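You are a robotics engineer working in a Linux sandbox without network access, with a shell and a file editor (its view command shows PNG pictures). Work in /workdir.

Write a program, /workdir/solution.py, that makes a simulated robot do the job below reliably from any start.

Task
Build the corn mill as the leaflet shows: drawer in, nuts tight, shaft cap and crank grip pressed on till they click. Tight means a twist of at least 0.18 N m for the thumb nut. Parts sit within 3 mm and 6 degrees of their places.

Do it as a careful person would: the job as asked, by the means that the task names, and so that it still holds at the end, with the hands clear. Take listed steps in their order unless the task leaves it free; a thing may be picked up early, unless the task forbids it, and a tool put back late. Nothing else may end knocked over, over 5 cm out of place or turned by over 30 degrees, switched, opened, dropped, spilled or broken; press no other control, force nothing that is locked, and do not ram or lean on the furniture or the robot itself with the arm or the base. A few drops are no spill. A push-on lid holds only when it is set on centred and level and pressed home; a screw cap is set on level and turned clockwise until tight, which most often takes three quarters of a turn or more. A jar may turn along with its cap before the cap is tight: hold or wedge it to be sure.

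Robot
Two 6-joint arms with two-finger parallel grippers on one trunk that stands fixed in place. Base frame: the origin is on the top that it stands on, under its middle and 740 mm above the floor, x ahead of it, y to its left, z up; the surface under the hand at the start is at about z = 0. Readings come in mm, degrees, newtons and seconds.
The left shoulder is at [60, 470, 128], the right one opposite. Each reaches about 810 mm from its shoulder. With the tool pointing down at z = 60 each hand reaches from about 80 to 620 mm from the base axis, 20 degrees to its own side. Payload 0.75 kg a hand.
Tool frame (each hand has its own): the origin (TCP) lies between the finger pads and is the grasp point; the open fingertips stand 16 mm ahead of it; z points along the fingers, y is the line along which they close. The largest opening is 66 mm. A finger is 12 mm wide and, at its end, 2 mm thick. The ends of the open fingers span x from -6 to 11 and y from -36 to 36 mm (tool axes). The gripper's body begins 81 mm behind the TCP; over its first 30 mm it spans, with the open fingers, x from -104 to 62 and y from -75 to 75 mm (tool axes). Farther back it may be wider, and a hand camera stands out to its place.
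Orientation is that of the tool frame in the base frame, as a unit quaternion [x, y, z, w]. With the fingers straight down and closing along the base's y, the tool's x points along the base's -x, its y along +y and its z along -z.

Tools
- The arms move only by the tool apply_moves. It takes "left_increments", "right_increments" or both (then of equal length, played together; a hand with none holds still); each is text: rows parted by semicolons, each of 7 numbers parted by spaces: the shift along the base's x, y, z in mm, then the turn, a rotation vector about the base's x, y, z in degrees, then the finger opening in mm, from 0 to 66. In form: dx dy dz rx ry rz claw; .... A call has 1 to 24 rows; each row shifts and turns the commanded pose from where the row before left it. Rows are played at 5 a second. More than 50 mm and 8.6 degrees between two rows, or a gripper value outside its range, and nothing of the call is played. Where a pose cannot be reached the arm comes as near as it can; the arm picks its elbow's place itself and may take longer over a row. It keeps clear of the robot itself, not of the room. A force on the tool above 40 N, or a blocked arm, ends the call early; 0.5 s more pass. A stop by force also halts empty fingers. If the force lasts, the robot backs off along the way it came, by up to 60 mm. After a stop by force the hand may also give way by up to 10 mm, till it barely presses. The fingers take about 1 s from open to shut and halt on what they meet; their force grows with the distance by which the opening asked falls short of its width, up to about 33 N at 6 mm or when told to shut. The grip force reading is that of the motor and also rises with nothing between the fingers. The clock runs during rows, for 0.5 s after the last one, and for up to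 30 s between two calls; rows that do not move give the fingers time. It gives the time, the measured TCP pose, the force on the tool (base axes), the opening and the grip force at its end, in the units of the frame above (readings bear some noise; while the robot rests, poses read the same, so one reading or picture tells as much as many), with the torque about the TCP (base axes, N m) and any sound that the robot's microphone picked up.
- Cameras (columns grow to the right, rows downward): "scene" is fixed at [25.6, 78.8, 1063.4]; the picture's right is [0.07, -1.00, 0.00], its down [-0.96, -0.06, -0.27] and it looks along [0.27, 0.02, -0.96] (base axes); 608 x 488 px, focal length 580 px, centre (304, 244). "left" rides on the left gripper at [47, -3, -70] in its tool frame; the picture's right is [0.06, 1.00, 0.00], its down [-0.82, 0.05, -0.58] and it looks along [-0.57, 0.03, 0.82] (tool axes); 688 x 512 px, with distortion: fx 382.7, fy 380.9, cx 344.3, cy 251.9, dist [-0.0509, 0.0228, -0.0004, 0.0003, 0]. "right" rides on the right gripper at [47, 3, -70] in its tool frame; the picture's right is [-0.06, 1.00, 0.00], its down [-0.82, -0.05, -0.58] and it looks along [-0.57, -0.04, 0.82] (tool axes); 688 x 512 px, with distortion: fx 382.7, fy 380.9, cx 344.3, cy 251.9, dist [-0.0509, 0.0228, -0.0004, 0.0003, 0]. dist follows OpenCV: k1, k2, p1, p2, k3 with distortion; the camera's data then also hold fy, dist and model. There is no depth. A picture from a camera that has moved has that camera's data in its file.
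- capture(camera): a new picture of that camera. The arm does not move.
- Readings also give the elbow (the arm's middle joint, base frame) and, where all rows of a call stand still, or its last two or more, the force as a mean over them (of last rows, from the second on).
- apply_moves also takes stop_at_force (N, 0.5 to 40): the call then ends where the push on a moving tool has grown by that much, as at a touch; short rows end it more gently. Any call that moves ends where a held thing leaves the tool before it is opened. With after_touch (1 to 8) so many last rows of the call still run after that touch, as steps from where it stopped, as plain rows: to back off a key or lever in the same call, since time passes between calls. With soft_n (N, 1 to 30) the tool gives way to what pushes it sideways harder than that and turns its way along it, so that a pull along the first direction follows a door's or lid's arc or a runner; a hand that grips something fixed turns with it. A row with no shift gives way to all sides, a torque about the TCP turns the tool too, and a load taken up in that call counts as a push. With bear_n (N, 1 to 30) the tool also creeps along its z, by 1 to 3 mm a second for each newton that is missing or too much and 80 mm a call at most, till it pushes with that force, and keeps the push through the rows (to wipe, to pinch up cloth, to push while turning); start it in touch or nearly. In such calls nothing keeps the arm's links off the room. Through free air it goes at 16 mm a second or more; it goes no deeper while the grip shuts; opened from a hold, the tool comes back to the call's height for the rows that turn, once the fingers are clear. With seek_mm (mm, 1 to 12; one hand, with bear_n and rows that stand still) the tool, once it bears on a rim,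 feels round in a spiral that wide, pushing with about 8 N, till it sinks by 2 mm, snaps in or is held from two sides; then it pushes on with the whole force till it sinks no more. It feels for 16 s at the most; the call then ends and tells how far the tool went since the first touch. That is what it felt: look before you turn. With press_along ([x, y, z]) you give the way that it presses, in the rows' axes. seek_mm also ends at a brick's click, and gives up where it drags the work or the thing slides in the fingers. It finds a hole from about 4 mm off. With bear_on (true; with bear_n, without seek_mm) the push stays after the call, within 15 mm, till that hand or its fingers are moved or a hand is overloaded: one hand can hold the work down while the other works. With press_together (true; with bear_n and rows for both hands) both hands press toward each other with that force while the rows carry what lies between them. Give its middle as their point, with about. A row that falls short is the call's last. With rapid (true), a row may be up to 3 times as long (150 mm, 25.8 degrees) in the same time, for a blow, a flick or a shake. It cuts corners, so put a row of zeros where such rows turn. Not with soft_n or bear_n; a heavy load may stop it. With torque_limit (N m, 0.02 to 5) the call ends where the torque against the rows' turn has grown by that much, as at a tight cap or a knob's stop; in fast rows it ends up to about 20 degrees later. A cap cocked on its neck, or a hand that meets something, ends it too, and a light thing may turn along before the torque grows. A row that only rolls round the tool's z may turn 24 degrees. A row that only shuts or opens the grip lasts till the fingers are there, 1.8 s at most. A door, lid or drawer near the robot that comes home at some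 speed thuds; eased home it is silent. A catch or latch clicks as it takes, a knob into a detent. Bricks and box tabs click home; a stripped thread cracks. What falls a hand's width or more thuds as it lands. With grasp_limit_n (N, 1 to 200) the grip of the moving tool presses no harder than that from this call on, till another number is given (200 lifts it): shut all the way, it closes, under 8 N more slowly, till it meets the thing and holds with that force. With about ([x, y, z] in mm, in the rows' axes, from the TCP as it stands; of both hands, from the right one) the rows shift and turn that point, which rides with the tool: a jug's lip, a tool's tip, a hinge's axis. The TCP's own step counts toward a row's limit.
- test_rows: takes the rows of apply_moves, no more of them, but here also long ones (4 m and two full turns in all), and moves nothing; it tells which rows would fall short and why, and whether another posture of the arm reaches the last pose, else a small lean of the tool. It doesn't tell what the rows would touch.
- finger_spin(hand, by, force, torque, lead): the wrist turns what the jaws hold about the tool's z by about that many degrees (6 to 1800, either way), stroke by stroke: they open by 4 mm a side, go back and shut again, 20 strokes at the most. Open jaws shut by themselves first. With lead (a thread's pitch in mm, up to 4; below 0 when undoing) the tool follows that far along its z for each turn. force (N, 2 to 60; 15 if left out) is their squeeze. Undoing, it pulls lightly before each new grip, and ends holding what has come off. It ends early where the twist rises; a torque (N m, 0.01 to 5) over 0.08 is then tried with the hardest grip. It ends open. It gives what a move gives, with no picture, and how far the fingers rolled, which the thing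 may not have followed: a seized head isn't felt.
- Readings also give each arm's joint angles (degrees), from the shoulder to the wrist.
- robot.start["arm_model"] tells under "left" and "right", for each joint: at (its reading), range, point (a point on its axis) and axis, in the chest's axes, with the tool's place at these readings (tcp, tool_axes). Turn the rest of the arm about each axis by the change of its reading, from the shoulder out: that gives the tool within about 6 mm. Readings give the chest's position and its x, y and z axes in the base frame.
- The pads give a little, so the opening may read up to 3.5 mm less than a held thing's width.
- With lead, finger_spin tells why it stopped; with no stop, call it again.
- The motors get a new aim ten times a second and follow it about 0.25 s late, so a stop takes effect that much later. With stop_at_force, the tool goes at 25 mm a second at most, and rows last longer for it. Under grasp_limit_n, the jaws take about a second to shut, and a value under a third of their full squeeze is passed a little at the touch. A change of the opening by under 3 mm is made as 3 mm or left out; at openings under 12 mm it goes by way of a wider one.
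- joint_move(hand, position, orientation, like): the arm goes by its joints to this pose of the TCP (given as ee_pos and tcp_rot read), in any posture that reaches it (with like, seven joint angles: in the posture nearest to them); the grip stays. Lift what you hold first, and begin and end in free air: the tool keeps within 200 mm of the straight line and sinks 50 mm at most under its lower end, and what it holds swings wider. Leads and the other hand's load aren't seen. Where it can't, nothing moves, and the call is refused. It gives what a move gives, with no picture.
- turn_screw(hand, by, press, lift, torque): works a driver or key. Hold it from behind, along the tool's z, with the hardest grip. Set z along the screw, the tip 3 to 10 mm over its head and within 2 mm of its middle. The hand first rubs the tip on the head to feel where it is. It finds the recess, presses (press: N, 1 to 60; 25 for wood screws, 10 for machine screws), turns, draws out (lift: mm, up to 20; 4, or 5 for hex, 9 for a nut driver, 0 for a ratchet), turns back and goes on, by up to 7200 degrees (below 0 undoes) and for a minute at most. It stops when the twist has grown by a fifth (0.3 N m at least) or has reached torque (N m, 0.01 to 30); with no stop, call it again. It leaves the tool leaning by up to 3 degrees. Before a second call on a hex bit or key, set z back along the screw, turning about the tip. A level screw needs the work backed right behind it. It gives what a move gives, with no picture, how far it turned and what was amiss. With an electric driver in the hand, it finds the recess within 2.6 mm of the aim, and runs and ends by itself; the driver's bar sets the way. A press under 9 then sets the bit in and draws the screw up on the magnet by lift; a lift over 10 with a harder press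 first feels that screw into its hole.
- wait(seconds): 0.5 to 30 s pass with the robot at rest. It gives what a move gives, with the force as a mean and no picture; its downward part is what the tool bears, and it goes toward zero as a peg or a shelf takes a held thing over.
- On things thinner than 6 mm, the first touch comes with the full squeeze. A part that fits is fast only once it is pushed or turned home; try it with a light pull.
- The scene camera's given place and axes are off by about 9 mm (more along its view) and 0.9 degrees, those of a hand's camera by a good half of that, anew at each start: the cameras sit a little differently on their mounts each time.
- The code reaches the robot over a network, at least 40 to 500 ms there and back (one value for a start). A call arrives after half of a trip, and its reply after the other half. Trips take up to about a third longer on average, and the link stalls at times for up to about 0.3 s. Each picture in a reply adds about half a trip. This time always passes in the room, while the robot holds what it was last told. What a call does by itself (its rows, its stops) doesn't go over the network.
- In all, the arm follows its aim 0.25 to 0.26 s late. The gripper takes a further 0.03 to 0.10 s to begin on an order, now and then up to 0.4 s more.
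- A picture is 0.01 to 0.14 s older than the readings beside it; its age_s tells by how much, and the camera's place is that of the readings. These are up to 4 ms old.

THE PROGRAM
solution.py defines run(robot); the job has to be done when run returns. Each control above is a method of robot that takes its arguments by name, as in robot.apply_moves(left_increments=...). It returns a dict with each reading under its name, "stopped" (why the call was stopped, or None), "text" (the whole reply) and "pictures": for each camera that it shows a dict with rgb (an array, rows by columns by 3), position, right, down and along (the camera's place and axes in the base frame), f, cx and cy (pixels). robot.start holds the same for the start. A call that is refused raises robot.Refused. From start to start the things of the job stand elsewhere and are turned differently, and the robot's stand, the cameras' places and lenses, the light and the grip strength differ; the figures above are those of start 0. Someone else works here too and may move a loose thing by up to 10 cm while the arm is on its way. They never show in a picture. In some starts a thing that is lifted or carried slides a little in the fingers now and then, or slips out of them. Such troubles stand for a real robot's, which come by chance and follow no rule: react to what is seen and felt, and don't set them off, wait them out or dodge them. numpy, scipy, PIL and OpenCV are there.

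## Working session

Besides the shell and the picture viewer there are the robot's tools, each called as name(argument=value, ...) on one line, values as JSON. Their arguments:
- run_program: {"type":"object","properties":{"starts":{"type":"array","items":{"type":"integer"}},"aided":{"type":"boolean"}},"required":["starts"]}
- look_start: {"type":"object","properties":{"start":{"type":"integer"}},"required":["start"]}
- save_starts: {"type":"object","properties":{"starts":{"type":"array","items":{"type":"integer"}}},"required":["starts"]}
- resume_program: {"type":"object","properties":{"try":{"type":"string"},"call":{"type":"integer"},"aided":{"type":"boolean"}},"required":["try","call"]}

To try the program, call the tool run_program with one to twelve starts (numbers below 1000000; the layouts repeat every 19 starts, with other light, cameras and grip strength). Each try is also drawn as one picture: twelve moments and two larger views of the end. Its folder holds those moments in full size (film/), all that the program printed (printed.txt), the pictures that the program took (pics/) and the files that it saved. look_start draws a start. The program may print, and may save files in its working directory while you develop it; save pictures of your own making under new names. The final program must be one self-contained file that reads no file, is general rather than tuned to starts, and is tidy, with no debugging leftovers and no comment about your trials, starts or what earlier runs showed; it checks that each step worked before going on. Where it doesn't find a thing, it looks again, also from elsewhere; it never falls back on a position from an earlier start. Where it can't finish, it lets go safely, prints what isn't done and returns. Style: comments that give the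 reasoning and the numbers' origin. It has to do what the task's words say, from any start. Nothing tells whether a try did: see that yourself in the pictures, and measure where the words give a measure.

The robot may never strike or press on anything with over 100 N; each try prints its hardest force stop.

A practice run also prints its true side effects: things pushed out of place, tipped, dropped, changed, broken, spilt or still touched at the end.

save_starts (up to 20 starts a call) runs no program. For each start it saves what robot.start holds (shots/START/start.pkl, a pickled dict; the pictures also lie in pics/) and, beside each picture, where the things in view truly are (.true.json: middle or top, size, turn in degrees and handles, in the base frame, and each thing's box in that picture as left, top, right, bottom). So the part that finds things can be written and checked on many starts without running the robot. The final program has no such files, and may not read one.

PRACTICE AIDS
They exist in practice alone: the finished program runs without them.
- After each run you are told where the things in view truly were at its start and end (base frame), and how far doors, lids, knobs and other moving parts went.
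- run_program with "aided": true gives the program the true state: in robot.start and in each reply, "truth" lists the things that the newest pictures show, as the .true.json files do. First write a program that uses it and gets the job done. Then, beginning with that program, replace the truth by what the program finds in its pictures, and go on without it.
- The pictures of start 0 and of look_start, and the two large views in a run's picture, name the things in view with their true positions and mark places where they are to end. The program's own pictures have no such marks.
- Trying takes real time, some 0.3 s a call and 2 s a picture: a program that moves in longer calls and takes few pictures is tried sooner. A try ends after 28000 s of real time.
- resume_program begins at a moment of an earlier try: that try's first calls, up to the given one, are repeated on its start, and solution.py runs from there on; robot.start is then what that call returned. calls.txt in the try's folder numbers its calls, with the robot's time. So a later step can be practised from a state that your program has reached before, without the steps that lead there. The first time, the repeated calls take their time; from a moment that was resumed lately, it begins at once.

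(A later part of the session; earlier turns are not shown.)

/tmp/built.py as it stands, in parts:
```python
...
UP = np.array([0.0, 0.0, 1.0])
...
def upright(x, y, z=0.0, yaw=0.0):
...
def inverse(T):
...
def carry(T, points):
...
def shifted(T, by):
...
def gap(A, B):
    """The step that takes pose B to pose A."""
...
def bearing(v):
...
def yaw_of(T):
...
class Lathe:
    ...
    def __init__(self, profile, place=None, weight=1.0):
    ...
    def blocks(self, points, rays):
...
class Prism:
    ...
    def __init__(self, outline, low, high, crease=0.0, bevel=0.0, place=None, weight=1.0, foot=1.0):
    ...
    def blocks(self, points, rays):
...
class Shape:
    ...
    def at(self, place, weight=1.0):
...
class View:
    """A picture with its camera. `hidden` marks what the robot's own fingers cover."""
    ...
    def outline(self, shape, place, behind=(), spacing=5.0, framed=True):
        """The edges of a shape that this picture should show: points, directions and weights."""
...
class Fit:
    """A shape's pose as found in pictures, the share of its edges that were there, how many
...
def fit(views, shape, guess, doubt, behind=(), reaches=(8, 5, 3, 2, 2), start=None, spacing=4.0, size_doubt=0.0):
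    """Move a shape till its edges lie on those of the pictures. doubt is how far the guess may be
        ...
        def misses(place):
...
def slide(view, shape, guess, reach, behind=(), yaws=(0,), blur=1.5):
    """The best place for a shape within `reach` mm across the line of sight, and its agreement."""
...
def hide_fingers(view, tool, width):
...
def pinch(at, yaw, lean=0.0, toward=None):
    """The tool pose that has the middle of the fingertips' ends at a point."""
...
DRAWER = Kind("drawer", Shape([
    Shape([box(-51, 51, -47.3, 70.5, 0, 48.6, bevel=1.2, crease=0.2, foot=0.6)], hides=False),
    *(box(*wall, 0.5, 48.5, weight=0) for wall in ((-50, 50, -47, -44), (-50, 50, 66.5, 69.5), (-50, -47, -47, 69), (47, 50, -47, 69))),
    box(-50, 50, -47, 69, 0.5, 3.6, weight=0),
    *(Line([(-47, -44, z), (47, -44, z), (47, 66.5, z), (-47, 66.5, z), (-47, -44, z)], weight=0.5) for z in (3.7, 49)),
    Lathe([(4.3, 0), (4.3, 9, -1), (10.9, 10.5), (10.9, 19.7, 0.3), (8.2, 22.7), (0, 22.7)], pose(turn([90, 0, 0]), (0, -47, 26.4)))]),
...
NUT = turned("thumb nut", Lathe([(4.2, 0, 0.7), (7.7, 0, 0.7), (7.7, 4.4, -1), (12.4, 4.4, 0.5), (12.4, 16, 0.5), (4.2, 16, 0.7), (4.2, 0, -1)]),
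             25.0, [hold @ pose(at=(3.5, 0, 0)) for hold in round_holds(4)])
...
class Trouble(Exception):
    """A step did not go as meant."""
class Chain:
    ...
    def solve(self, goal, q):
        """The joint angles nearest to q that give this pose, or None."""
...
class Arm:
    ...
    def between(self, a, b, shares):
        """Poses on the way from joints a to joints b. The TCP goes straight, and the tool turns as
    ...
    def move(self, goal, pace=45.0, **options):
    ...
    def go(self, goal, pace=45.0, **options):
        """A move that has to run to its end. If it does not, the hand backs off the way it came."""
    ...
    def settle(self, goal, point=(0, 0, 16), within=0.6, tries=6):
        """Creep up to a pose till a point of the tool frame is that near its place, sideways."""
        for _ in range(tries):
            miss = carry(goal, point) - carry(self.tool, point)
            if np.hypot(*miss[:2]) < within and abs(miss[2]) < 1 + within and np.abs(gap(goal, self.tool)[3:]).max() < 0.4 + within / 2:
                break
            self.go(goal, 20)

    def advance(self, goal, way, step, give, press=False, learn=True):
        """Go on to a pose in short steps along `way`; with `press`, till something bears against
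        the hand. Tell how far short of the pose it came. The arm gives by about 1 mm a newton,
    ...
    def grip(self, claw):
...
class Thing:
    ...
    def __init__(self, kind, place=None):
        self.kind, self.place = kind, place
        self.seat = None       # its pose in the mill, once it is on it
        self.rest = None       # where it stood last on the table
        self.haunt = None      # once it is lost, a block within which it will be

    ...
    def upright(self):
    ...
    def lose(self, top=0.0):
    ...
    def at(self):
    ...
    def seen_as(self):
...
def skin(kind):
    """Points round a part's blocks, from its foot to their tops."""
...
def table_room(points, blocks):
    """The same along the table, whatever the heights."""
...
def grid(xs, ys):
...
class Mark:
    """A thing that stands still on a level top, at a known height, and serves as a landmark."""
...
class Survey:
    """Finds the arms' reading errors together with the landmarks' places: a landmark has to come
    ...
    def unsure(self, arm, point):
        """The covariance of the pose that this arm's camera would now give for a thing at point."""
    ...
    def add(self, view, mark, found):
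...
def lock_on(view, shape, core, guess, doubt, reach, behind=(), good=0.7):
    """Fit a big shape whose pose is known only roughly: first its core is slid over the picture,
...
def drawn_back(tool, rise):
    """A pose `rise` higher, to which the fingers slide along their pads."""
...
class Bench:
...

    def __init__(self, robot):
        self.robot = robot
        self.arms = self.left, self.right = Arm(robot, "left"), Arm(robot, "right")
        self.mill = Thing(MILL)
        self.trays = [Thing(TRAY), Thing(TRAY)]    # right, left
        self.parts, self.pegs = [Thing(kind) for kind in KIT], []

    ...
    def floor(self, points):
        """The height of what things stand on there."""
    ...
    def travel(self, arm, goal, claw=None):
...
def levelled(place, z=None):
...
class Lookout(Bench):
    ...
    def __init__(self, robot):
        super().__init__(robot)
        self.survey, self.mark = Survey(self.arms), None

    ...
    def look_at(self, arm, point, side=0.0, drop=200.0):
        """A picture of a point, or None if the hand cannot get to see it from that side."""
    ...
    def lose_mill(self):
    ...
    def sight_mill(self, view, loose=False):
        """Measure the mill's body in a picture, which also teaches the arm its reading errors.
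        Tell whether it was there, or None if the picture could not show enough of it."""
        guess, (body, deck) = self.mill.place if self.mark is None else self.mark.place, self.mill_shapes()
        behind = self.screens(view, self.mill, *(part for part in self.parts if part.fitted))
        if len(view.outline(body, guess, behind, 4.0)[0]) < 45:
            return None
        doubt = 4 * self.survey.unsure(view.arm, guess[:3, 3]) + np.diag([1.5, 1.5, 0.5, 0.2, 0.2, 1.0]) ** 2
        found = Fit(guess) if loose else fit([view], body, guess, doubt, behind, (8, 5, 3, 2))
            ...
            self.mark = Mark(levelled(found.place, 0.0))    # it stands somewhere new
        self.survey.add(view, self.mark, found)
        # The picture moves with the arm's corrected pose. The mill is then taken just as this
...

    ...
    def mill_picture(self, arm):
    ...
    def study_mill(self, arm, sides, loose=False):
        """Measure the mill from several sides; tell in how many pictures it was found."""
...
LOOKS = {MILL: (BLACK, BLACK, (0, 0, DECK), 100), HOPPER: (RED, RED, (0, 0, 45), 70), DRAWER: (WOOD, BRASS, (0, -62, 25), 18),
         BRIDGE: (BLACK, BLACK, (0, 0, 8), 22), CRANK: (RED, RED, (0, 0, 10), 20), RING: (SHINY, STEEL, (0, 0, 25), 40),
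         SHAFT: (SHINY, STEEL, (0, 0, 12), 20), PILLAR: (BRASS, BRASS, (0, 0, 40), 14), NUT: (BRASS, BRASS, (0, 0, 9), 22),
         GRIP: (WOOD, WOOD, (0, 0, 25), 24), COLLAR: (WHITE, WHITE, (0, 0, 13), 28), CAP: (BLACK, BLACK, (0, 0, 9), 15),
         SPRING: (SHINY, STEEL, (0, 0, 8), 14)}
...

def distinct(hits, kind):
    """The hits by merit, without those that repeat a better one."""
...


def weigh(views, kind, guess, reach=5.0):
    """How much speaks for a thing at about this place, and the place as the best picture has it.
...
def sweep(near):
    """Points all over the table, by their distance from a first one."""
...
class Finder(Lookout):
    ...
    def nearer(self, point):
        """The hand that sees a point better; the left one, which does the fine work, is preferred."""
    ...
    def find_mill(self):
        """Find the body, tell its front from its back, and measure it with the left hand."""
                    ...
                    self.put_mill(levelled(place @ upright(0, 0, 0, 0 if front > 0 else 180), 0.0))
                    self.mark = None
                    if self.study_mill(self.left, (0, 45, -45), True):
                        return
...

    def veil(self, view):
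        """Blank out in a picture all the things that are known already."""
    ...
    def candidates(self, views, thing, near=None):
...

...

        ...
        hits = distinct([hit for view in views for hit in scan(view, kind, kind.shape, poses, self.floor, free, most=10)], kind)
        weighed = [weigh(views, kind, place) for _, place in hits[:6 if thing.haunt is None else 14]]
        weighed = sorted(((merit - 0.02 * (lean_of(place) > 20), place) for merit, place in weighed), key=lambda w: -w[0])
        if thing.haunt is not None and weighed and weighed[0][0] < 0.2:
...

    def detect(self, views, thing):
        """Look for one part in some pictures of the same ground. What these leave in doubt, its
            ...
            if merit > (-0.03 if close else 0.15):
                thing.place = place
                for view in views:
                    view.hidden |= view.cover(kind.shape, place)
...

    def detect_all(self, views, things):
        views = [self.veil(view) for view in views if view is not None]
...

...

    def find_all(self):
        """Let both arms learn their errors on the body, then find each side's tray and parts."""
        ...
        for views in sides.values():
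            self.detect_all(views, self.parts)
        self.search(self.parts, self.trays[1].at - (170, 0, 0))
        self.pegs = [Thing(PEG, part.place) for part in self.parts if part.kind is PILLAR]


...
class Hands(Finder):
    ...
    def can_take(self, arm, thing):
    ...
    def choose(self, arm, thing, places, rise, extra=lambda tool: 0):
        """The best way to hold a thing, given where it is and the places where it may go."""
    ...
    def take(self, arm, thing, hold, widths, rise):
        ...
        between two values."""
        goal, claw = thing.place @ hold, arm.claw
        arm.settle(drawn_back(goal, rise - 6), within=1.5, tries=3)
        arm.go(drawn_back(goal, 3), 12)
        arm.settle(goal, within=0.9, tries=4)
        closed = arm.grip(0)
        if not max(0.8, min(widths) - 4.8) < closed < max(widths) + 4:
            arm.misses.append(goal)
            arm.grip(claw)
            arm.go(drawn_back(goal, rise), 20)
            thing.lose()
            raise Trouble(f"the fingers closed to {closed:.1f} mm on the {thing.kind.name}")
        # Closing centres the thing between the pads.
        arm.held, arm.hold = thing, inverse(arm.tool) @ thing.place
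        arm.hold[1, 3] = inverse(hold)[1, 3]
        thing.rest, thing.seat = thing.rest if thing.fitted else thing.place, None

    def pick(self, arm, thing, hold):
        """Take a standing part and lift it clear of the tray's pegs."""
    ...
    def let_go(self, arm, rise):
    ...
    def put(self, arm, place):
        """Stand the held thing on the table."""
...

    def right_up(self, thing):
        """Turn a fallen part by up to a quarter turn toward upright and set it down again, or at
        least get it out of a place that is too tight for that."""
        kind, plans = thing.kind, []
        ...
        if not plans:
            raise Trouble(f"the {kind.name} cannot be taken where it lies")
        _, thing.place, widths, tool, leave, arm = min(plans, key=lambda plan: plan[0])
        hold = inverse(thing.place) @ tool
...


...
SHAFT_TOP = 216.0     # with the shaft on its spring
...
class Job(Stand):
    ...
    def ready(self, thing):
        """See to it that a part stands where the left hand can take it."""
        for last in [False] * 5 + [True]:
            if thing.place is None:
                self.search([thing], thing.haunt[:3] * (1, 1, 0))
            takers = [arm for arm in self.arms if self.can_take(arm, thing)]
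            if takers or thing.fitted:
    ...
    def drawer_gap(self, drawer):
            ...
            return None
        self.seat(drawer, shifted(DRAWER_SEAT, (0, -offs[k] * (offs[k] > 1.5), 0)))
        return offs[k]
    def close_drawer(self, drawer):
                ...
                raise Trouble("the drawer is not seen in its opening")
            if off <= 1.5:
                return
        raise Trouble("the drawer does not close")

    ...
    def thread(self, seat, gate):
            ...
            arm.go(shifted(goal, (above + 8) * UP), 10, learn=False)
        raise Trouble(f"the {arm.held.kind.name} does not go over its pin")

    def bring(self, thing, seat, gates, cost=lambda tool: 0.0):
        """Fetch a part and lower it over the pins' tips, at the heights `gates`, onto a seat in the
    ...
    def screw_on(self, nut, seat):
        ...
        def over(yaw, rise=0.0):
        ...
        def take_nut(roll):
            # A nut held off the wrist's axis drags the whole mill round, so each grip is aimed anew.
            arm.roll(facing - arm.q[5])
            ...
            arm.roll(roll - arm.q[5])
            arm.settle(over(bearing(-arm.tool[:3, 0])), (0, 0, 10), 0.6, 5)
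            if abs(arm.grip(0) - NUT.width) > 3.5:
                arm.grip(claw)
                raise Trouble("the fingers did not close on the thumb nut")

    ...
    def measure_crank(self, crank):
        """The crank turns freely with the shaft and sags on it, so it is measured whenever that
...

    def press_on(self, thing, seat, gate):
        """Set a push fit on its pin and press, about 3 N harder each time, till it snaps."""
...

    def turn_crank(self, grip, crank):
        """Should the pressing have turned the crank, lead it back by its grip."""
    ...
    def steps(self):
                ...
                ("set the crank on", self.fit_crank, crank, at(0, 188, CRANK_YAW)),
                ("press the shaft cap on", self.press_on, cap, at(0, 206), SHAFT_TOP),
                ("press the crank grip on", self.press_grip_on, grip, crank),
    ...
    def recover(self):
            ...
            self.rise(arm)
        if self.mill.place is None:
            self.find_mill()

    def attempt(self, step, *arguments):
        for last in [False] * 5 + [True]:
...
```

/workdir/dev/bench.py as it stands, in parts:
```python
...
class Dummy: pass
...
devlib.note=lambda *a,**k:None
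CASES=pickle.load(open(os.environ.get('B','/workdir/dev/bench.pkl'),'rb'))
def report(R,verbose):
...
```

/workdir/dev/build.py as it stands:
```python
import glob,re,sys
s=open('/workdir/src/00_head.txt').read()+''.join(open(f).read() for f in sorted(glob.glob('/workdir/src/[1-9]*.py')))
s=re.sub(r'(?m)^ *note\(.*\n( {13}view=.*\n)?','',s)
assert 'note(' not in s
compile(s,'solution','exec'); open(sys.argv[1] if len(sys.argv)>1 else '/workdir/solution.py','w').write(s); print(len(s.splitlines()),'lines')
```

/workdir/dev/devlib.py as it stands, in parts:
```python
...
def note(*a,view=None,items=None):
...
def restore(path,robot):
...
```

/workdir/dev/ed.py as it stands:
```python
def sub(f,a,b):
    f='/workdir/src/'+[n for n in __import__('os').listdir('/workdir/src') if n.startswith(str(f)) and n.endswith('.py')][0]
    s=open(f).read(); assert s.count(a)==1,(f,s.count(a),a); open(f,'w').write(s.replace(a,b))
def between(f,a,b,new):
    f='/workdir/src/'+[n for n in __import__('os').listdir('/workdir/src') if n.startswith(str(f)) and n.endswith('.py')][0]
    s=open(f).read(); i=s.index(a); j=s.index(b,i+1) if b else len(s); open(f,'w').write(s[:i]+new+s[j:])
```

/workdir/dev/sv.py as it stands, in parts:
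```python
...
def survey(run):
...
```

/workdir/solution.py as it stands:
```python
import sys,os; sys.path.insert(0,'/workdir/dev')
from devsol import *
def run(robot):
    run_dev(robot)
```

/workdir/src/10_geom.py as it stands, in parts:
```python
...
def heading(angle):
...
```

```bash
cd /workdir && cat > /tmp/e2.py <<'EOF'
import sys; sys.path.insert(0,'/workdir/dev')
from ed import *
between(72,"        doubt = 4 * self.survey.unsure(view.arm, guess[:3, 3]) + np.diag([1.5","        self.survey.add(view, self.mark, found)",'''        still = 4 * self.survey.unsure(view.arm, guess[:3, 3])
        nudge = still + np.diag([1.5, 1.5, 0.5, 0.2, 0.2, 1.0]) ** 2
        found = Fit(guess) if loose else fit([view], body, guess, nudge, behind, (8, 5, 3, 2))
        if found.share < 0.78:
            other = lock_on(view, body, deck, guess, nudge + np.diag([30, 30, 0, 0, 0, 10]) ** 2, 45, behind)
            if other.share > found.share + 0.08 and other.count > found.count:
                found = other
        note("mill", found.share, found.count, gap(found.place, guess), view=view, items=[(body, found.place, behind)])
        # From over its middle only two parallel edges show, too little to tell of a new place.
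        off, plain = gap(found.place, guess), found.count > 75
        if found.share < 0.55 or found.count < 25 or not plain and off @ np.linalg.solve(nudge, off) > 12:
            return False
        if self.mark is None or plain and off @ np.linalg.solve(still, off) > 20:
            self.mark = Mark(levelled(found.place, 0.0))
''')
sub(80,"""        raise Trouble(f"the {arm.held.kind.name} does not go over its pin")""","""        self.mark = None
        raise Trouble(f"the {arm.held.kind.name} does not go over its pin")""")
sub(80,"""        if self.mill.place is None:
            self.find_mill()

    def attempt""","""        if self.mill.place is not None and self.mark is None and not self.study_mill(self.left, (0, 45), True):
            self.lose_mill()
        if self.mill.place is None:
            self.find_mill()

    def attempt""")
sub(72,"self.survey, self.mark = Survey(self.arms), None","""self.survey = Survey(self.arms)
        self.mark = None    # the mill as a landmark; None while it may have moved""")
sub(50,'''        """Creep up to a pose till a point of the tool frame is that near its place, sideways."""''','''        """Creep up to a pose till a point of the tool frame is that near its place, sideways.
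        Tell how near it has come."""''')
sub(50,"""            self.go(goal, 20)

    def advance""","""            self.go(goal, 20)
        return np.hypot(*(carry(goal, point) - carry(self.tool, point))[:2])

    def advance""")
sub(80,"""            arm.settle(over(bearing(-arm.tool[:3, 0])), (0, 0, 10), 0.6, 5)
            note("aim", gap(arm.tool, over(bearing(-arm.tool[:3, 0]))), self.mill.at[:2], yaw_of(self.mill.place))
            if abs(arm.grip(0) - NUT.width) > 3.5:
""","""            miss = arm.settle(over(bearing(-arm.tool[:3, 0])), (0, 0, 10), 0.6, 6)
            note("aim", gap(arm.tool, over(bearing(-arm.tool[:3, 0]))), self.mill.at[:2], yaw_of(self.mill.place))
            self.mark = None
            if miss > 3 or abs(arm.grip(0) - NUT.width) > 3.5:
""")
sub(80,"# A nut held off the wrist's axis drags the whole mill round, so each grip is aimed anew.","# A nut held off the wrist's axis drags the whole mill along, so each grip is aimed anew.")
between(80,"    def press_on(self","    def turn_crank",'''    def press_on(self, thing, seat, gate, sag):
        """Set a push fit on its pin, which gives way by up to `sag` mm, and press it till it snaps."""
        arm = self.left

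        def press(goal):
            snaps = arm.snaps
            for depth in range(3, 37, 3):    # about 3 N harder each time
                stopped = arm.move(shifted(goal, -depth * UP), 10, learn=False)
                note("press", depth, gap(arm.tool, goal)[:3], arm.force, arm.reply.get("heard"))
                thing.snapped = arm.snaps > snaps
                if thing.snapped or stopped or arm.tool[2, 3] < goal[2, 3] - sag:
                    break

        if not thing.snapped:
            seat = shifted(self.bring(thing, shifted(seat, 2 * UP), [gate]), -2 * UP)
            press(self.mill.place @ seat @ inverse(arm.hold))
            self.let_go(arm, 30)
            self.seat(thing, seat)
        if not thing.snapped:
            # It slides between the pads before it snaps, so the shut fingertips press on its top.
            self.mill_picture(arm)
            tool = pinch(thing.at + thing.kind.height * UP, bearing(-arm.tool[:3, 0]))
            self.travel(arm, shifted(tool, 12 * UP), 0)
            arm.settle(shifted(tool, 6 * UP), (3.5, 0, 16), 0.8)
            press(tool)
            arm.go(shifted(tool, 15 * UP), 15, learn=False)
        if not thing.snapped:
            raise Trouble(f"the {thing.kind.name} does not snap on")

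    def press_grip_on(self, grip, crank):
        if not grip.snapped:
            self.ready(grip)
            x, y, tip = self.measure_crank(crank)
            self.press_on(grip, upright(x, y, tip - 16), tip, 13)

''')
sub(80,"cap, at(0, 206), SHAFT_TOP),","cap, at(0, 206), SHAFT_TOP, 4),")
sub(80,"""    def __init__(self, robot):
        super().__init__(robot)
        self.snapped = []    # the push fits that have been heard to go home

""","")
sub(55,"""        self.rest = None ""","""        self.snapped = False   # whether it has been heard to go home
        self.rest = None """)
sub(80,"""            if off <= 1.5:
                return
""","""            if off <= 2.5:
                return
""")
sub(80,"-offs[k] * (offs[k] > 1.5)","-offs[k] * (offs[k] > 2.5)")
sub(80,"""            if thing.place is None:
                self.search([thing], thing.haunt[:3] * (1, 1, 0))
""","""            for part in [thing] + self.parts:
                if part.place is None:
                    self.search(part.haunt[:3] * (1, 1, 0))
""")
between(75,"    def detect_all(self","    def find_all",'''    def detect_all(self, views):
        views = [self.veil(view) for view in views]
        for part in sorted(self.parts, key=lambda t: list(LOOKS).index(t.kind)):
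            if part.place is None and views:
                self.detect(views, part)

    def forget_moved(self, views):
        """Take as lost the loose parts that these pictures should show plainly, and do not."""
        for part in self.parts:
            if part.place is None or part.fitted:
                continue
            kind, others = part.kind, [t.seen_as() for t in [self.mill] + self.parts if t.place is not None and t is not part]
            plain = [view for view in views if np.linalg.norm(part.at - view.eye) < 400 and len(view.outline(kind.shape, part.place, others)[0])
                     > 0.7 * len(view.outline(kind.shape, part.place, framed=False)[0])]
            note("still", kind.name, np.array([100 * weigh([view], kind, part.place)[0] for view in plain]))
            if plain and all(weigh([view], kind, part.place)[0] < -0.2 for view in plain):
                part.lose()

    def search(self, near):
        """Look round a point, and then ever farther from it, till the places of all parts are known."""
        for point in sweep(near):
            if all(part.place is not None for part in self.parts):
                return
            arm = self.nearer(point)
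            views = [self.look_at(arm, point, side * np.sign(arm.shoulder[1])) for side in (0, 50)]
            views = [view for view in views if view is not None]
            self.forget_moved(views)
            self.detect_all(views)
        missing = [part.kind.name for part in self.parts if part.place is None]
        if missing:
            raise Trouble("these are not found on the table: " + ", ".join(missing))

''')
sub(75,"self.detect_all(views, self.parts)","self.detect_all(views)")
sub(75,"self.search(self.parts, self.trays[1].at - (170, 0, 0))","self.search(self.trays[1].at - (170, 0, 0))")
sub(75,"                thing.place = place\n                for view","                thing.rest = thing.place = place\n                for view")
sub(75,"""        weighed = [weigh(views, kind, place) for _, place in hits[:6 if thing.haunt is None else 14]]
""","""        places = [place for _, place in hits[:6 if thing.haunt is None else 14]]
        if kind is DRAWER and thing.rest is not None:
            # Its knob may be hidden, so it is also tried about its last place.
            places += [near_to(view, kind, thing.rest) for view in views]
        weighed = [weigh(views, kind, place) for place in places]
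""")
sub(75,"def distinct(hits, kind):",'''def near_to(view, kind, place):
    """The best place in a picture for a part that has been nudged along its level top."""
    found = slide(view, kind.shape, place, 25, (), range(-30, 31, 5), 2)[0]
    sight = found[:3, 3] - view.eye
    return shifted(found, sight * (place[2, 3] - found[2, 3]) / sight[2])


def distinct(hits, kind):''')
between(78,"        goal, claw = thing.place @ hold, arm.claw\n","        # Closing centres",'''        goal, claw = thing.place @ hold, arm.claw
        try:
            arm.settle(drawn_back(goal, rise - 6), within=1.5, tries=3)
            arm.go(drawn_back(goal, 3), 12)
            arm.settle(goal, within=0.9, tries=4)
            closed = arm.grip(0)
            if not max(0.8, min(widths) - 4.8) < closed < max(widths) + 4:
                arm.misses.append(goal)
                arm.grip(claw)
                arm.go(drawn_back(goal, rise), 20)
                raise Trouble(f"the fingers closed to {closed:.1f} mm on the {thing.kind.name}")
        except Trouble:
            if not thing.fitted:
                thing.lose()
            raise
''')
sub(78,"""    def right_up(self, thing):
        \"\"\"Turn a fallen part by up to a quarter turn toward upright and set it down again, or at
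        least get it out of a place that is too tight for that.\"\"\"""",'''    def make_room(self, thing):
        """Stand a loose part that hems this one in aside, at a free spot away from the mill."""
        trays, others = np.vstack([tray.blocks() for tray in self.trays]), [t for t in self.parts if t is not thing and not t.fitted]
        apart = {other: table_room(carry(other.place, skin(other.kind)), thing.blocks()).min() for other in others}
        for other, arm in itertools.product(sorted(others, key=apart.get), self.arms):
            if apart[other] < 45 and self.can_take(arm, other):
                points = other.at * (1, 1, 0) + grid(range(-180, 181, 20), range(-180, 181, 20))
                wide = np.linalg.norm(skin(other.kind)[:, :2], axis=1).max()
                costs = (np.linalg.norm(points - other.at, axis=1) / 4 + np.maximum(0, 330 - np.linalg.norm(points - self.mill.at, axis=1))
                         + 3 * np.maximum(0, wide + 60 - table_room(points, self.blocks(other, *self.trays))))
                # Not on a tray's rim, nor out beyond the right tray, where a cloth lies.
                costs += 999 * ((np.abs(table_room(points, trays)) < wide + 12) | (points[:, 1] < self.trays[0].at[1] - 110))
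                points[:, 2] = self.floor(points)
                hold, place = self.choose(arm, other, [upright(*points[k], yaw_of(other.place)) for k in np.argsort(costs)[:12]], 30)
                self.pick(arm, other, hold)
                return self.put(arm, place)
        raise Trouble(f"the {thing.kind.name} cannot be taken where it is")

    def right_up(self, thing):
        """Turn a fallen part by up to a quarter turn toward upright and set it down again, or at
        least get it out of a place that is too tight for that."""''')
sub(78,"""            raise Trouble(f"the {kind.name} cannot be taken where it lies")
""","""            return self.make_room(thing)
""")
EOF
python3 /tmp/e2.py && python3 dev/build.py /tmp/built.py; cat dev/bench.py | head -50
```

```text
2540 lines
from rep import *
import multiprocessing as mp
class Dummy: pass
def setup(c):
    job=restore(c['state'],Dummy()); job.pegs=getattr(job,'pegs',[]); ts=[t for t in job.parts if t.kind.name==c['name']]; thing=next((t for t in ts if t.place is None),None)
    if thing is None: return None,None,None,None
    views=[]
    for s in c['views']:
        p=dict(s['pic']); p['rgb']=cv2.imdecode(p['rgb'],1); v=View(p,s['place']); v.tool=s['tool']; v.arm=job.left if s['hand']=='left' else job.right; hide_fingers(v,v.tool,s['width']); views.append(job.veil(v))
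    return job,thing,views,carry(c['found'][0],LOOKS[thing.kind][2]) if c['close'] else None
MID={'crank':(39,0,12)}
def judge(c,kind,T):
    mid=carry(T,MID.get(kind.name,(0,0,kind.height/2))); best=(999,0,0)
    for t in c['truth']:
        tilt=t['tilt']; l=lean_of(T)
        if kind.name in('spring','pillar','ring burr','thumb nut','collar','bridge'): tilt,l=min(tilt,180-tilt),min(l,180-l)
        best=min(best,(np.linalg.norm(mid-t['centre']),l-tilt,tilt))
    return best
def one(k):
    c=CASES[k]; job,thing,views,near=setup(c)
    if job is None: return None
    t0=time.time(); W=job.candidates(views,thing,near)
    return dict(k=k,t=time.time()-t0,W=[(m,T,judge(c,thing.kind,T)) for m,T in W])
devlib.note=lambda *a,**k:None
CASES=pickle.load(open(os.environ.get('B','/workdir/dev/bench.pkl'),'rb'))
def report(R,verbose):
    import collections; S=collections.defaultdict(lambda:[[],[],0,[]])
    for r in R:
        c=CASES[r['k']]; good=[w for w in r['W'] if w[2][0]<13 and abs(w[2][1])<20]; bad=[w for w in r['W'] if w[2][0]>30]
        s=S[c['name'],c['close']]
        if good: s[0].append(good[0][0] if good[0] is r['W'][0] else good[0][0]+1e-6); s[3].append(good[0][2][0])
        elif c['truth']: s[2]+=1
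        if bad: s[1].append(bad[0][0])
        if verbose: print(r['k'],c['run'][-2:],c['n'],c['name'],int(c['close']),'T' if c['truth'] else '-',' '.join(f'{100*m:.0f}:d{j[0]:.0f}/{j[1]:.0f}' for m,T,j in r['W'][:3]),'tilt',[t['tilt'] for t in c['truth']][:2])
    for k in sorted(S):
        s=S[k]; print(k[0],int(k[1]),'true',sorted(int(100*x) for x in s[0])[:12],f'n{len(s[0])}','missed',s[2],'false',sorted(int(100*x) for x in s[1])[-4:],'err',np.round(np.sort(s[3])[-3:]))
    print('time',np.mean([r['t'] for r in R]))
if __name__=='__main__':
    names=[a for a in sys.argv[1:] if a!='-v']; ks=[k for k,c in enumerate(CASES) if not names or c['name'] in names][::int(os.environ.get('K',1))]
    with mp.Pool(2) as p: R=[r for r in p.map(one,ks,1) if r]
    pickle.dump(R,open('/tmp/R.pkl','wb')); report(R,'-v' in sys.argv)
```

```bash
cd /workdir/dev && cat > /tmp/t.py <<'EOF'
import sys; sys.path.insert(0,'/workdir/dev')
from bench import *
import collections
def f(k):
    c=CASES[k]; job=restore(c['state'],Dummy()); views=[]; out=[]
    for s in c['views']:
        p=dict(s['pic']); p['rgb']=cv2.imdecode(p['rgb'],1); v=View(p,s['place']); v.tool=s['tool']; hide_fingers(v,v.tool,s['width']); views.append(v)
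    devlib.note=lambda *a,**kw: out.append((a[1],a[2],'real',k))
    keepers=[(p,p.place) for p in job.parts]
    t=time.time(); job.forget_moved(views); t=time.time()-t
    devlib.note=lambda *a,**kw: out.append((a[1],a[2],'moved',k))
    rng=np.random.default_rng(k)
    for p,T in keepers:
        if T is not None and not p.fitted: p.place=shifted(T,rng.uniform(30,90)*heading(rng.uniform(0,360)))
    job.forget_moved(views)
    return out,t
if __name__=='__main__':
    ks=[k for k,c in enumerate(CASES) if not c['close']][::2]
    with mp.Pool(2) as p: R=p.map(f,ks,1)
    S=collections.defaultdict(list)
    for out,t in R:
        for n,m,w,k in out:
            if len(m): S[n,w].append((int(m.max()),k))
    for k in sorted(S):
        v=sorted(S[k]); print(k,len(v),v[:6] if k[1]=='real' else [a for a,b in v[::-1][:12]])
    print(len(ks),np.mean([t for o,t in R]))
EOF
OMP_NUM_THREADS=1 B=/workdir/dev/bench28.pkl python3 /tmp/t.py
```

```text
('bridge', 'moved') 3 [-7, -36, -40]
('bridge', 'real') 4 [(38, 93), (38, 121), (39, 0), (48, 81)]
('burr shaft', 'moved') 1 [-34]
('burr shaft', 'real') 1 [(35, 125)]
('collar', 'moved') 8 [-40, -44, -44, -46, -48, -49, -50, -50]
('collar', 'real') 6 [(25, 77), (26, 125), (28, 57), (29, 36), (30, 73), (41, 4)]
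('crank', 'moved') 5 [-33, -34, -41, -50, -50]
('crank', 'real') 8 [(13, 57), (14, 73), (16, 4), (29, 36), (31, 125), (38, 77)]
('crank grip', 'moved') 20 [-27, -28, -34, -39, -40, -40, -42, -45, -46, -47, -48, -48]
('crank grip', 'real') 18 [(-29, 113), (13, 101), (15, 36), (32, 40), (33, 97), (34, 4)]
('hopper', 'moved') 1 [-43]
('hopper', 'real') 2 [(18, 0), (35, 121)]
('pillar', 'moved') 12 [-42, -42, -44, -48, -50, -50, -50, -50, -50, -50, -50, -50]
('pillar', 'real') 13 [(4, 4), (36, 36), (38, 28), (38, 36), (38, 77), (39, 73)]
('ring burr', 'moved') 2 [-30, -42]
('ring burr', 'real') 3 [(24, 125), (36, 4), (39, 73)]
('shaft cap', 'moved') 5 [-50, -50, -50, -50, -50]
('shaft cap', 'real') 5 [(46, 8), (49, 43), (49, 46), (49, 81), (49, 109)]
('thumb nut', 'moved') 14 [-36, -42, -43, -43, -49, -50, -50, -50, -50, -50, -50, -50]
('thumb nut', 'real') 19 [(-26, 73), (-22, 85), (18, 40), (26, 4), (30, 57), (32, 40)]
34 0.14954162345213048
```

run_program(starts=[69,65,67,72])

```text
start 69: the program ran to its end; ended at 1777 s after 1150 calls; force stops 0; side effects: none; picture: runs/031_start69/film.png
truly, at the start (base frame, mm): mill body middle [368.0, 143.0, 92.0], turned 175.0 degrees; meal drawer middle [429.0, 430.0, 29.0], turned -90.0 degrees; burr spring middle [265.0, -145.0, 11.0], turned -86.0 degrees; burr shaft middle [475.0, -131.0, 67.0], turned -86.0 degrees; ring burr middle [479.0, -193.0, 24.0], turned -86.0 degrees; hopper middle [285.0, 435.0, 36.0], turned -90.0 degrees; brass pillar middle [346.0, -75.0, 43.0], turned -86.0 degrees; brass pillar middle [405.0, -71.0, 43.0], turned -86.0 degrees; mill bridge middle [420.0, 320.0, 10.0], turned -90.0 degrees; shaft collar middle [470.0, -66.0, 15.0], turned -86.0 degrees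; crank middle [372.0, -204.0, 16.0], turned -86.0 degrees; thumb nut middle [330.0, -141.0, 12.0], turned -86.0 degrees; thumb nut middle [395.0, -136.0, 12.0], turned -86.0 degrees; crank grip middle [271.0, -80.0, 23.0], turned -86.0 degrees; shaft cap middle [275.0, 330.0, 13.0], turned -90.0 degrees; mill burr tray middle [375.0, -138.0, 10.0], turned -86.0 degrees
truly, at the end (base frame, mm): mill body middle [228.0, 156.0, 92.0], turned 170.0 degrees; meal drawer middle [234.0, 176.0, 38.0], turned 170.0 degrees; burr shaft middle [229.0, 159.0, 153.0], turned -11.0 degrees; hopper middle [229.0, 159.0, 118.0], turned 21.0 degrees; brass pillar middle [286.0, 149.0, 115.0], turned 178.0 degrees; brass pillar middle [172.0, 170.0, 115.0], turned 11.0 degrees; mill bridge middle [229.0, 159.0, 160.0], turned -100.0 degrees; shaft collar middle [229.0, 159.0, 177.0], turned 54.0 degrees; crank middle [200.0, 184.0, 199.0], turned -131.0 degrees; thumb nut middle [286.0, 150.0, 174.0], turned 133.0 degrees; thumb nut middle [172.0, 169.0, 174.0], turned 17.0 degrees; crank grip middle [169.0, 211.0, 211.0], turned -6.0 degrees; shaft cap middle [228.0, 160.0, 215.0], turned -128.0 degrees; mill drawer tray middle [370.0, 390.0, 6.0], turned -90.0 degrees; dishcloth middle [322.0, -471.0, 18.0], its own corners [[313.0, -383.0, 3.0], [255.0, -506.0, 1.0], [365.0, -566.0, 1.0], [408.0, -357.0, 1.0]], 29% lying open; mill burr tray middle [375.0, -138.0, 10.0], turned -86.0 degrees
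done

start 65: the program ran to its end; ended at 1635 s after 1107 calls; force stops 0; side effects: none; picture: runs/031_start65/film.png
truly, at the start (base frame, mm): mill body middle [307.0, 10.0, 92.0], turned -123.0 degrees; meal drawer middle [429.0, 330.0, 29.0], turned -90.0 degrees; burr spring middle [258.0, -229.0, 11.0], turned -93.0 degrees; burr shaft middle [468.0, -238.0, 67.0], turned -93.0 degrees; ring burr middle [465.0, -300.0, 24.0], turned -93.0 degrees; hopper middle [144.0, 311.0, 32.0], turned -148.0 degrees; brass pillar middle [346.0, -168.0, 43.0], turned -93.0 degrees; brass pillar middle [406.0, -171.0, 43.0], turned -93.0 degrees; mill bridge middle [420.0, 220.0, 10.0], turned -90.0 degrees; shaft collar middle [471.0, -174.0, 15.0], turned -93.0 degrees; crank middle [357.0, -299.0, 16.0], turned -93.0 degrees; thumb nut middle [323.0, -232.0, 12.0], turned -93.0 degrees; thumb nut middle [388.0, -235.0, 12.0], turned -93.0 degrees; crank grip middle [271.0, -164.0, 23.0], turned -93.0 degrees; shaft cap middle [275.0, 230.0, 13.0], turned -90.0 degrees; mill burr tray middle [368.0, -234.0, 10.0], turned -93.0 degrees
truly, at the end (base frame, mm): mill body middle [125.0, 101.0, 92.0], turned -140.0 degrees; meal drawer middle [111.0, 116.0, 38.0], turned -140.0 degrees; burr shaft middle [122.0, 104.0, 153.0], turned -79.0 degrees; hopper middle [122.0, 105.0, 118.0], turned 11.0 degrees; brass pillar middle [168.0, 141.0, 115.0], turned -163.0 degrees; brass pillar middle [79.0, 67.0, 115.0], turned 17.0 degrees; mill bridge middle [123.0, 104.0, 160.0], turned 130.0 degrees; shaft collar middle [122.0, 105.0, 177.0], turned -83.0 degrees; crank middle [85.0, 97.0, 199.0], turned -79.0 degrees; thumb nut middle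 [168.0, 141.0, 174.0], turned -149.0 degrees; thumb nut middle [78.0, 67.0, 174.0], turned 21.0 degrees; crank grip middle [44.0, 89.0, 211.0], turned -24.0 degrees; shaft cap middle [121.0, 104.0, 215.0], turned -123.0 degrees; mill drawer tray middle [370.0, 290.0, 6.0], turned -90.0 degrees; mill burr tray middle [368.0, -234.0, 10.0], turned -93.0 degrees; dishcloth middle [323.0, -570.0, 18.0], its own corners [[313.0, -483.0, 3.0], [255.0, -606.0, 1.0], [365.0, -666.0, 1.0], [408.0, -456.0, 1.0]], 29% lying open
done

start 67: the program ran to its end; ended at 1797 s after 1247 calls; force stops 0; side effects: none; picture: runs/031_start67/film.png
truly, at the start (base frame, mm): mill body middle [349.0, -6.0, 92.0], turned 83.0 degrees; meal drawer middle [369.0, 333.0, 29.0], turned -87.0 degrees; burr spring middle [210.0, -230.0, 11.0], turned -90.0 degrees; burr shaft middle [420.0, -230.0, 67.0], turned -90.0 degrees; ring burr middle [420.0, -292.0, 24.0], turned -90.0 degrees; hopper middle [216.0, 327.0, 36.0], turned 146.0 degrees; brass pillar middle [295.0, -165.0, 43.0], turned -90.0 degrees; brass pillar middle [355.0, -165.0, 43.0], turned -90.0 degrees; mill bridge middle [366.0, 223.0, 10.0], turned -87.0 degrees; shaft collar middle [420.0, -165.0, 15.0], turned -90.0 degrees; crank middle [313.0, -296.0, 16.0], turned -90.0 degrees; thumb nut middle [275.0, -230.0, 12.0], turned -90.0 degrees; thumb nut middle [340.0, -230.0, 12.0], turned -90.0 degrees; crank grip middle [220.0, -165.0, 23.0], turned -90.0 degrees; shaft cap middle [220.0, 224.0, 13.0], turned -87.0 degrees; mill burr tray middle [320.0, -230.0, 10.0], turned -90.0 degrees
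truly, at the end (base frame, mm): mill body middle [113.0, 72.0, 92.0], turned 150.0 degrees; meal drawer middle [121.0, 91.0, 38.0], turned 150.0 degrees; burr shaft middle [115.0, 75.0, 153.0], turned -28.0 degrees; hopper middle [114.0, 74.0, 118.0], turned -108.0 degrees; brass pillar middle [164.0, 45.0, 115.0], turned 142.0 degrees; brass pillar middle [64.0, 104.0, 115.0], turned -31.0 degrees; mill bridge middle [115.0, 75.0, 160.0], turned -120.0 degrees; shaft collar middle [115.0, 75.0, 177.0], turned -26.0 degrees; crank middle [95.0, 107.0, 199.0], turned -148.0 degrees; thumb nut middle [164.0, 45.0, 174.0], turned 116.0 degrees; thumb nut middle [64.0, 104.0, 174.0], turned -41.0 degrees; crank grip middle [73.0, 142.0, 212.0], turned -95.0 degrees; shaft cap middle [115.0, 76.0, 215.0], turned -98.0 degrees; mill drawer tray middle [312.0, 290.0, 6.0], turned -87.0 degrees; mill burr tray middle [320.0, -230.0, 10.0], turned -90.0 degrees; dishcloth middle [273.0, -570.0, 18.0], its own corners [[263.0, -483.0, 3.0], [205.0, -606.0, 1.0], [315.0, -666.0, 1.0], [358.0, -456.0, 1.0]], 29% lying open
done

start 72: the program ran to its end; ended at 1771 s after 1190 calls; force stops 0; side effects: none; picture: runs/031_start72/film.png
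truly, at the start (base frame, mm): mill body middle [351.0, 164.0, 92.0], turned 18.0 degrees; meal drawer middle [429.0, 430.0, 29.0], turned -90.0 degrees; burr spring middle [265.0, -137.0, 11.0], turned -88.0 degrees; burr shaft middle [475.0, -131.0, 67.0], turned -88.0 degrees; ring burr middle [477.0, -193.0, 24.0], turned -88.0 degrees; hopper middle [256.0, 432.0, 36.0], turned -64.0 degrees; brass pillar middle [348.0, -69.0, 43.0], turned -88.0 degrees; brass pillar middle [408.0, -68.0, 43.0], turned -88.0 degrees; mill bridge middle [420.0, 320.0, 10.0], turned -90.0 degrees; shaft collar middle [473.0, -66.0, 15.0], turned -88.0 degrees; crank middle [369.0, -200.0, 16.0], turned -88.0 degrees; thumb nut middle [330.0, -135.0, 12.0], turned -88.0 degrees; thumb nut middle [395.0, -133.0, 12.0], turned -88.0 degrees; crank grip middle [273.0, -72.0, 23.0], turned -88.0 degrees; shaft cap middle [275.0, 330.0, 13.0], turned -90.0 degrees; mill burr tray middle [375.0, -134.0, 10.0], turned -88.0 degrees
truly, at the end (base frame, mm): mill body middle [139.0, 180.0, 92.0], turned 9.0 degrees; meal drawer middle [141.0, 159.0, 38.0], turned 9.0 degrees; burr shaft middle [139.0, 177.0, 153.0], turned -53.0 degrees; hopper middle [139.0, 177.0, 118.0], turned 24.0 degrees; brass pillar middle [82.0, 167.0, 115.0], turned 17.0 degrees; brass pillar middle [196.0, 185.0, 115.0], turned -150.0 degrees; mill bridge middle [138.0, 177.0, 160.0], turned -81.0 degrees; shaft collar middle [139.0, 177.0, 177.0], turned -3.0 degrees; crank middle [174.0, 162.0, 199.0], turned 67.0 degrees; thumb nut middle [82.0, 168.0, 174.0], turned 11.0 degrees; thumb nut middle [196.0, 186.0, 174.0], turned -143.0 degrees; crank grip middle [212.0, 146.0, 212.0], turned -168.0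 degrees; shaft cap middle [139.0, 177.0, 215.0], turned -142.0 degrees; mill drawer tray middle [370.0, 390.0, 6.0], turned -90.0 degrees; dishcloth middle [322.0, -471.0, 18.0], its own corners [[313.0, -383.0, 3.0], [255.0, -506.0, 1.0], [365.0, -566.0, 1.0], [408.0, -357.0, 1.0]], 29% lying open; mill burr tray middle [375.0, -134.0, 10.0], turned -88.0 degrees
done
```

```bash
cd /workdir; cat > dev/sum.sh <<'EOF'
#!/bin/bash
# usage: sum.sh 031
for r in /workdir/runs/$1_*; do echo "== ${r##*/}  $(grep ' crank [01]\.' $r/notes.txt | tail -1 | cut -d' ' -f3-5) gates $(grep -c ' gate ' $r/notes.txt) marks? $(grep -c 'spot mill' $r/notes.txt)"; grep "DROP\|TROUBLE\|righting\|EXC\| seat [5-9]\| seat 1[0-9]" $r/notes.txt | cut -c1-130; done
EOF
chmod +x dev/sum.sh; dev/sum.sh 031; grep -A14 "TROUBLE" runs/031_start69/notes.txt | cut -c1-130 | head -50
```

```text
== 031_start65  0.77 48 -30.30 gates 17 marks? 6
73 TROUBLE the mill is not seen after sliding it
527 seat 10.57 [0.0 0.0] [0.5 -0.6 19.6]
531 seat 10.56 [1.1 0.5] [-0.7 0.5 18.6]
535 seat 10.47 [-0.5 1.1] [1.2 -3.1 19.2]
969 TROUBLE the shaft cap is no longer where it was
== 031_start67  0.73 36 -30.10 gates 20 marks? 2
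780 TROUBLE the fingers did not close on the thumb nut
809 TROUBLE the fingers did not close on the thumb nut
== 031_start69  0.70 35 -30.61 gates 18 marks? 2
408 TROUBLE the hopper is not seen between the fingers
== 031_start72  0.65 44 -31.15 gates 17 marks? 3
935 TROUBLE the collar is no longer where it was
948 righting collar right 104.13 [8.0, 33.4] [0.0 40.0 40.0 0.0]
408 TROUBLE the hopper is not seen between the fingers
413 held hopper 0.51 97 2.80 [0.1 -2.2 -2.9 -0.3 1.2 0.1]
419 put -1.53 [-1.9 0.2 20.8]
424 sight hopper 0.85 193 [3.2 1.2 0.1 0.0 -0.1 -0.1] 0.82
436 mill 0.80 61 [-0.3 -0.1 0.1 0.0 -0.0 0.4]
436 held hopper 0.59 110 3.60 [1.3 1.1 -0.1 -0.8 2.3 -0.7]
443 over [-0.8 0.9 0.2 -0.1 0.0 -0.1]
448 gate 216.00 [0.0 0.0] -0.50 [-0.5 -0.7 4.8]
450 mill 0.85 51 [0.5 0.1 -0.1 -0.0 -0.0 0.1]
450 held hopper 0.85 155 3.60 [0.2 0.3 -0.9 -0.2 0.1 0.0]
451 over [0.0 0.5 1.2 -0.1 0.2 0.6]
456 gate 116 [0.0 0.0] 0.43 [0.3 -3.3 4.0]
461 seat 0.05 [0.0 0.0] [0.4 0.5 8.5]
465 mill 0.94 51 [0.7 0.1 0.4 0.0 -0.0 0.2]
465 fitted hopper 0.78 148 [0.3 0.1 -0.0 -0.0 -0.2 0.0]
```

```bash
cd /workdir && sed -n '/STEP 11/,/STEP 12/p;/STEP 10/,/STEP 11/p' runs/031_start67/notes.txt | grep -B9 -A3 TROUBLE | cut -c1-130; grep -B4 "408 TROUBLE" runs/031_start69/notes.txt | cut -c1-130; grep -B12 "73 TROUBLE" runs/031_start65/notes.txt | cut -c1-130; S=600 C=3 F=1 python3 dev/dbg.py 031_start69 0408_ 0413_; cp /tmp/a.png /tmp/a1.png;  S=600 C=3 F=1 python3 dev/dbg.py 031_start65 0073_ 0075_; python3 -c "
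import cv2,numpy as np
a=cv2.imread('/tmp/a1.png');b=cv2.imread('/tmp/a.png');w=max(a.shape[1],b.shape[1])
f=lambda x:np.pad(x,((0,0),(0,w-x.shape[1]),(0,0)))
cv2.imwrite('/tmp/a.png',np.vstack([f(a),f(b)]))"
```

```text
749 mill 0.97 182 [-0.1 -0.1 0.1 -0.0 -0.0 0.0]
755 aim [-0.1 0.5 -0.6 -0.1 0.0 0.0] [122.9 80.7] 127.84
757 stroke -166.20 False 24.50
762 mill 0.97 182 [0.2 0.2 -0.2 0.0 0.0 -0.1]
765 aim [0.5 0.2 0.7 -0.2 -0.1 0.0] [123.2 81.0] 127.78
767 stopped stopped in row 11 (left hand): the torque grew by the amount asked; the commanded pose is now the measured one 20.20 [
767 stroke -25.10 True 20.20
772 mill 0.59 105 [-15.2 -3.2 -0.6 -0.1 0.0 9.9]
779 aim [-3.8 -0.2 -0.3 0.0 0.1 0.0] [108.0 77.8] 137.71
780 TROUBLE the fingers did not close on the thumb nut
783 mill 0.91 151 [-5.5 -6.6 0.2 0.0 -0.0 6.9]
785 mill 0.95 185 [-0.7 0.3 0.7 -0.1 0.1 -0.1]
789 mill 0.96 181 [-1.2 -0.1 0.4 -0.0 0.2 -0.1]
794 aim [0.1 0.5 0.1 0.4 0.5 0.0] [101.4 71.7] 144.45
796 stopped stopped in row 2 (left hand): the torque grew by the amount asked; the commanded pose is now the measured one 24.70 [0
796 stroke 161.00 True 24.70
801 mill 0.57 92 [-6.3 2.9 0.8 -0.0 -0.1 -2.2]
808 aim [-5.4 4.4 -4.3 1.0 0.1 -0.0] [95.1 74.7] 142.27
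809 TROUBLE the fingers did not close on the thumb nut
812 mill 0.89 186 [3.2 -2.1 -0.5 0.0 0.1 -0.9]
814 mill 0.93 183 [-0.5 -0.7 0.4 -0.1 0.1 -0.0]
818 mill 0.94 177 [-1.2 -0.3 0.3 -0.1 0.2 0.0]
400 over [-2.2 1.4 1.9 -0.1 -0.1 -0.1]
406 gate 216.00 [0.0 0.0] -2.30 [-0.3 -1.3 4.2]
408 mill 0.87 50 [0.2 -0.1 -0.1 -0.0 -0.0 0.2]
408 held hopper 0.34 64 2.80 [0.5 0.8 -0.1 -0.9 1.0 -0.3]
408 TROUBLE the hopper is not seen between the fingers
51 mill 0.84 168 [-0.0 0.2 -0.0 0.1 -0.0 -0.0]
59 pull False 140.37 2.21 [-8.0 -1.4 10.6] [18.5 -26.1 -4.6] 8.00
60 pull False 131.68 1.93 [-16.0 -6.8 12.5] [20.8 -24.9 -6.2] 8.00
61 pull False 121.72 2.16 [-24.0 -12.9 13.8] [21.0 -16.3 -7.6] 8.00
62 pull False 114.34 2.59 [-29.7 -13.9 13.9] [18.9 -14.6 -10.9] 8.00
63 pull False 101.84 2.40 [-27.7 -11.2 14.2] [17.0 -20.3 -10.1] 8.00
64 pull False 81.11 3.18 [-21.7 -7.0 14.4] [15.4 -22.6 -10.5] 7.60
65 pull False 55.75 4.28 [-20.3 -4.8 14.3] [13.3 -20.7 -11.3] 8.00
66 stopped stopped in row 5 (left hand): the held thing left the tool; the commanded pose is now the measured one 0.00 [0.5 -0.2 0
66 pull True 35.43 6.81 [-20.3 -4.8 18.0] [0.5 -0.2 0.0] 0.00
73 turned 10.00
73 mill 0.38 125 [13.2 -2.8 -0.6 0.1 -0.0 -6.2]
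73 TROUBLE the mill is not seen after sliding it
3 (447, 1800, 3)
2 (447, 1200, 3)
```

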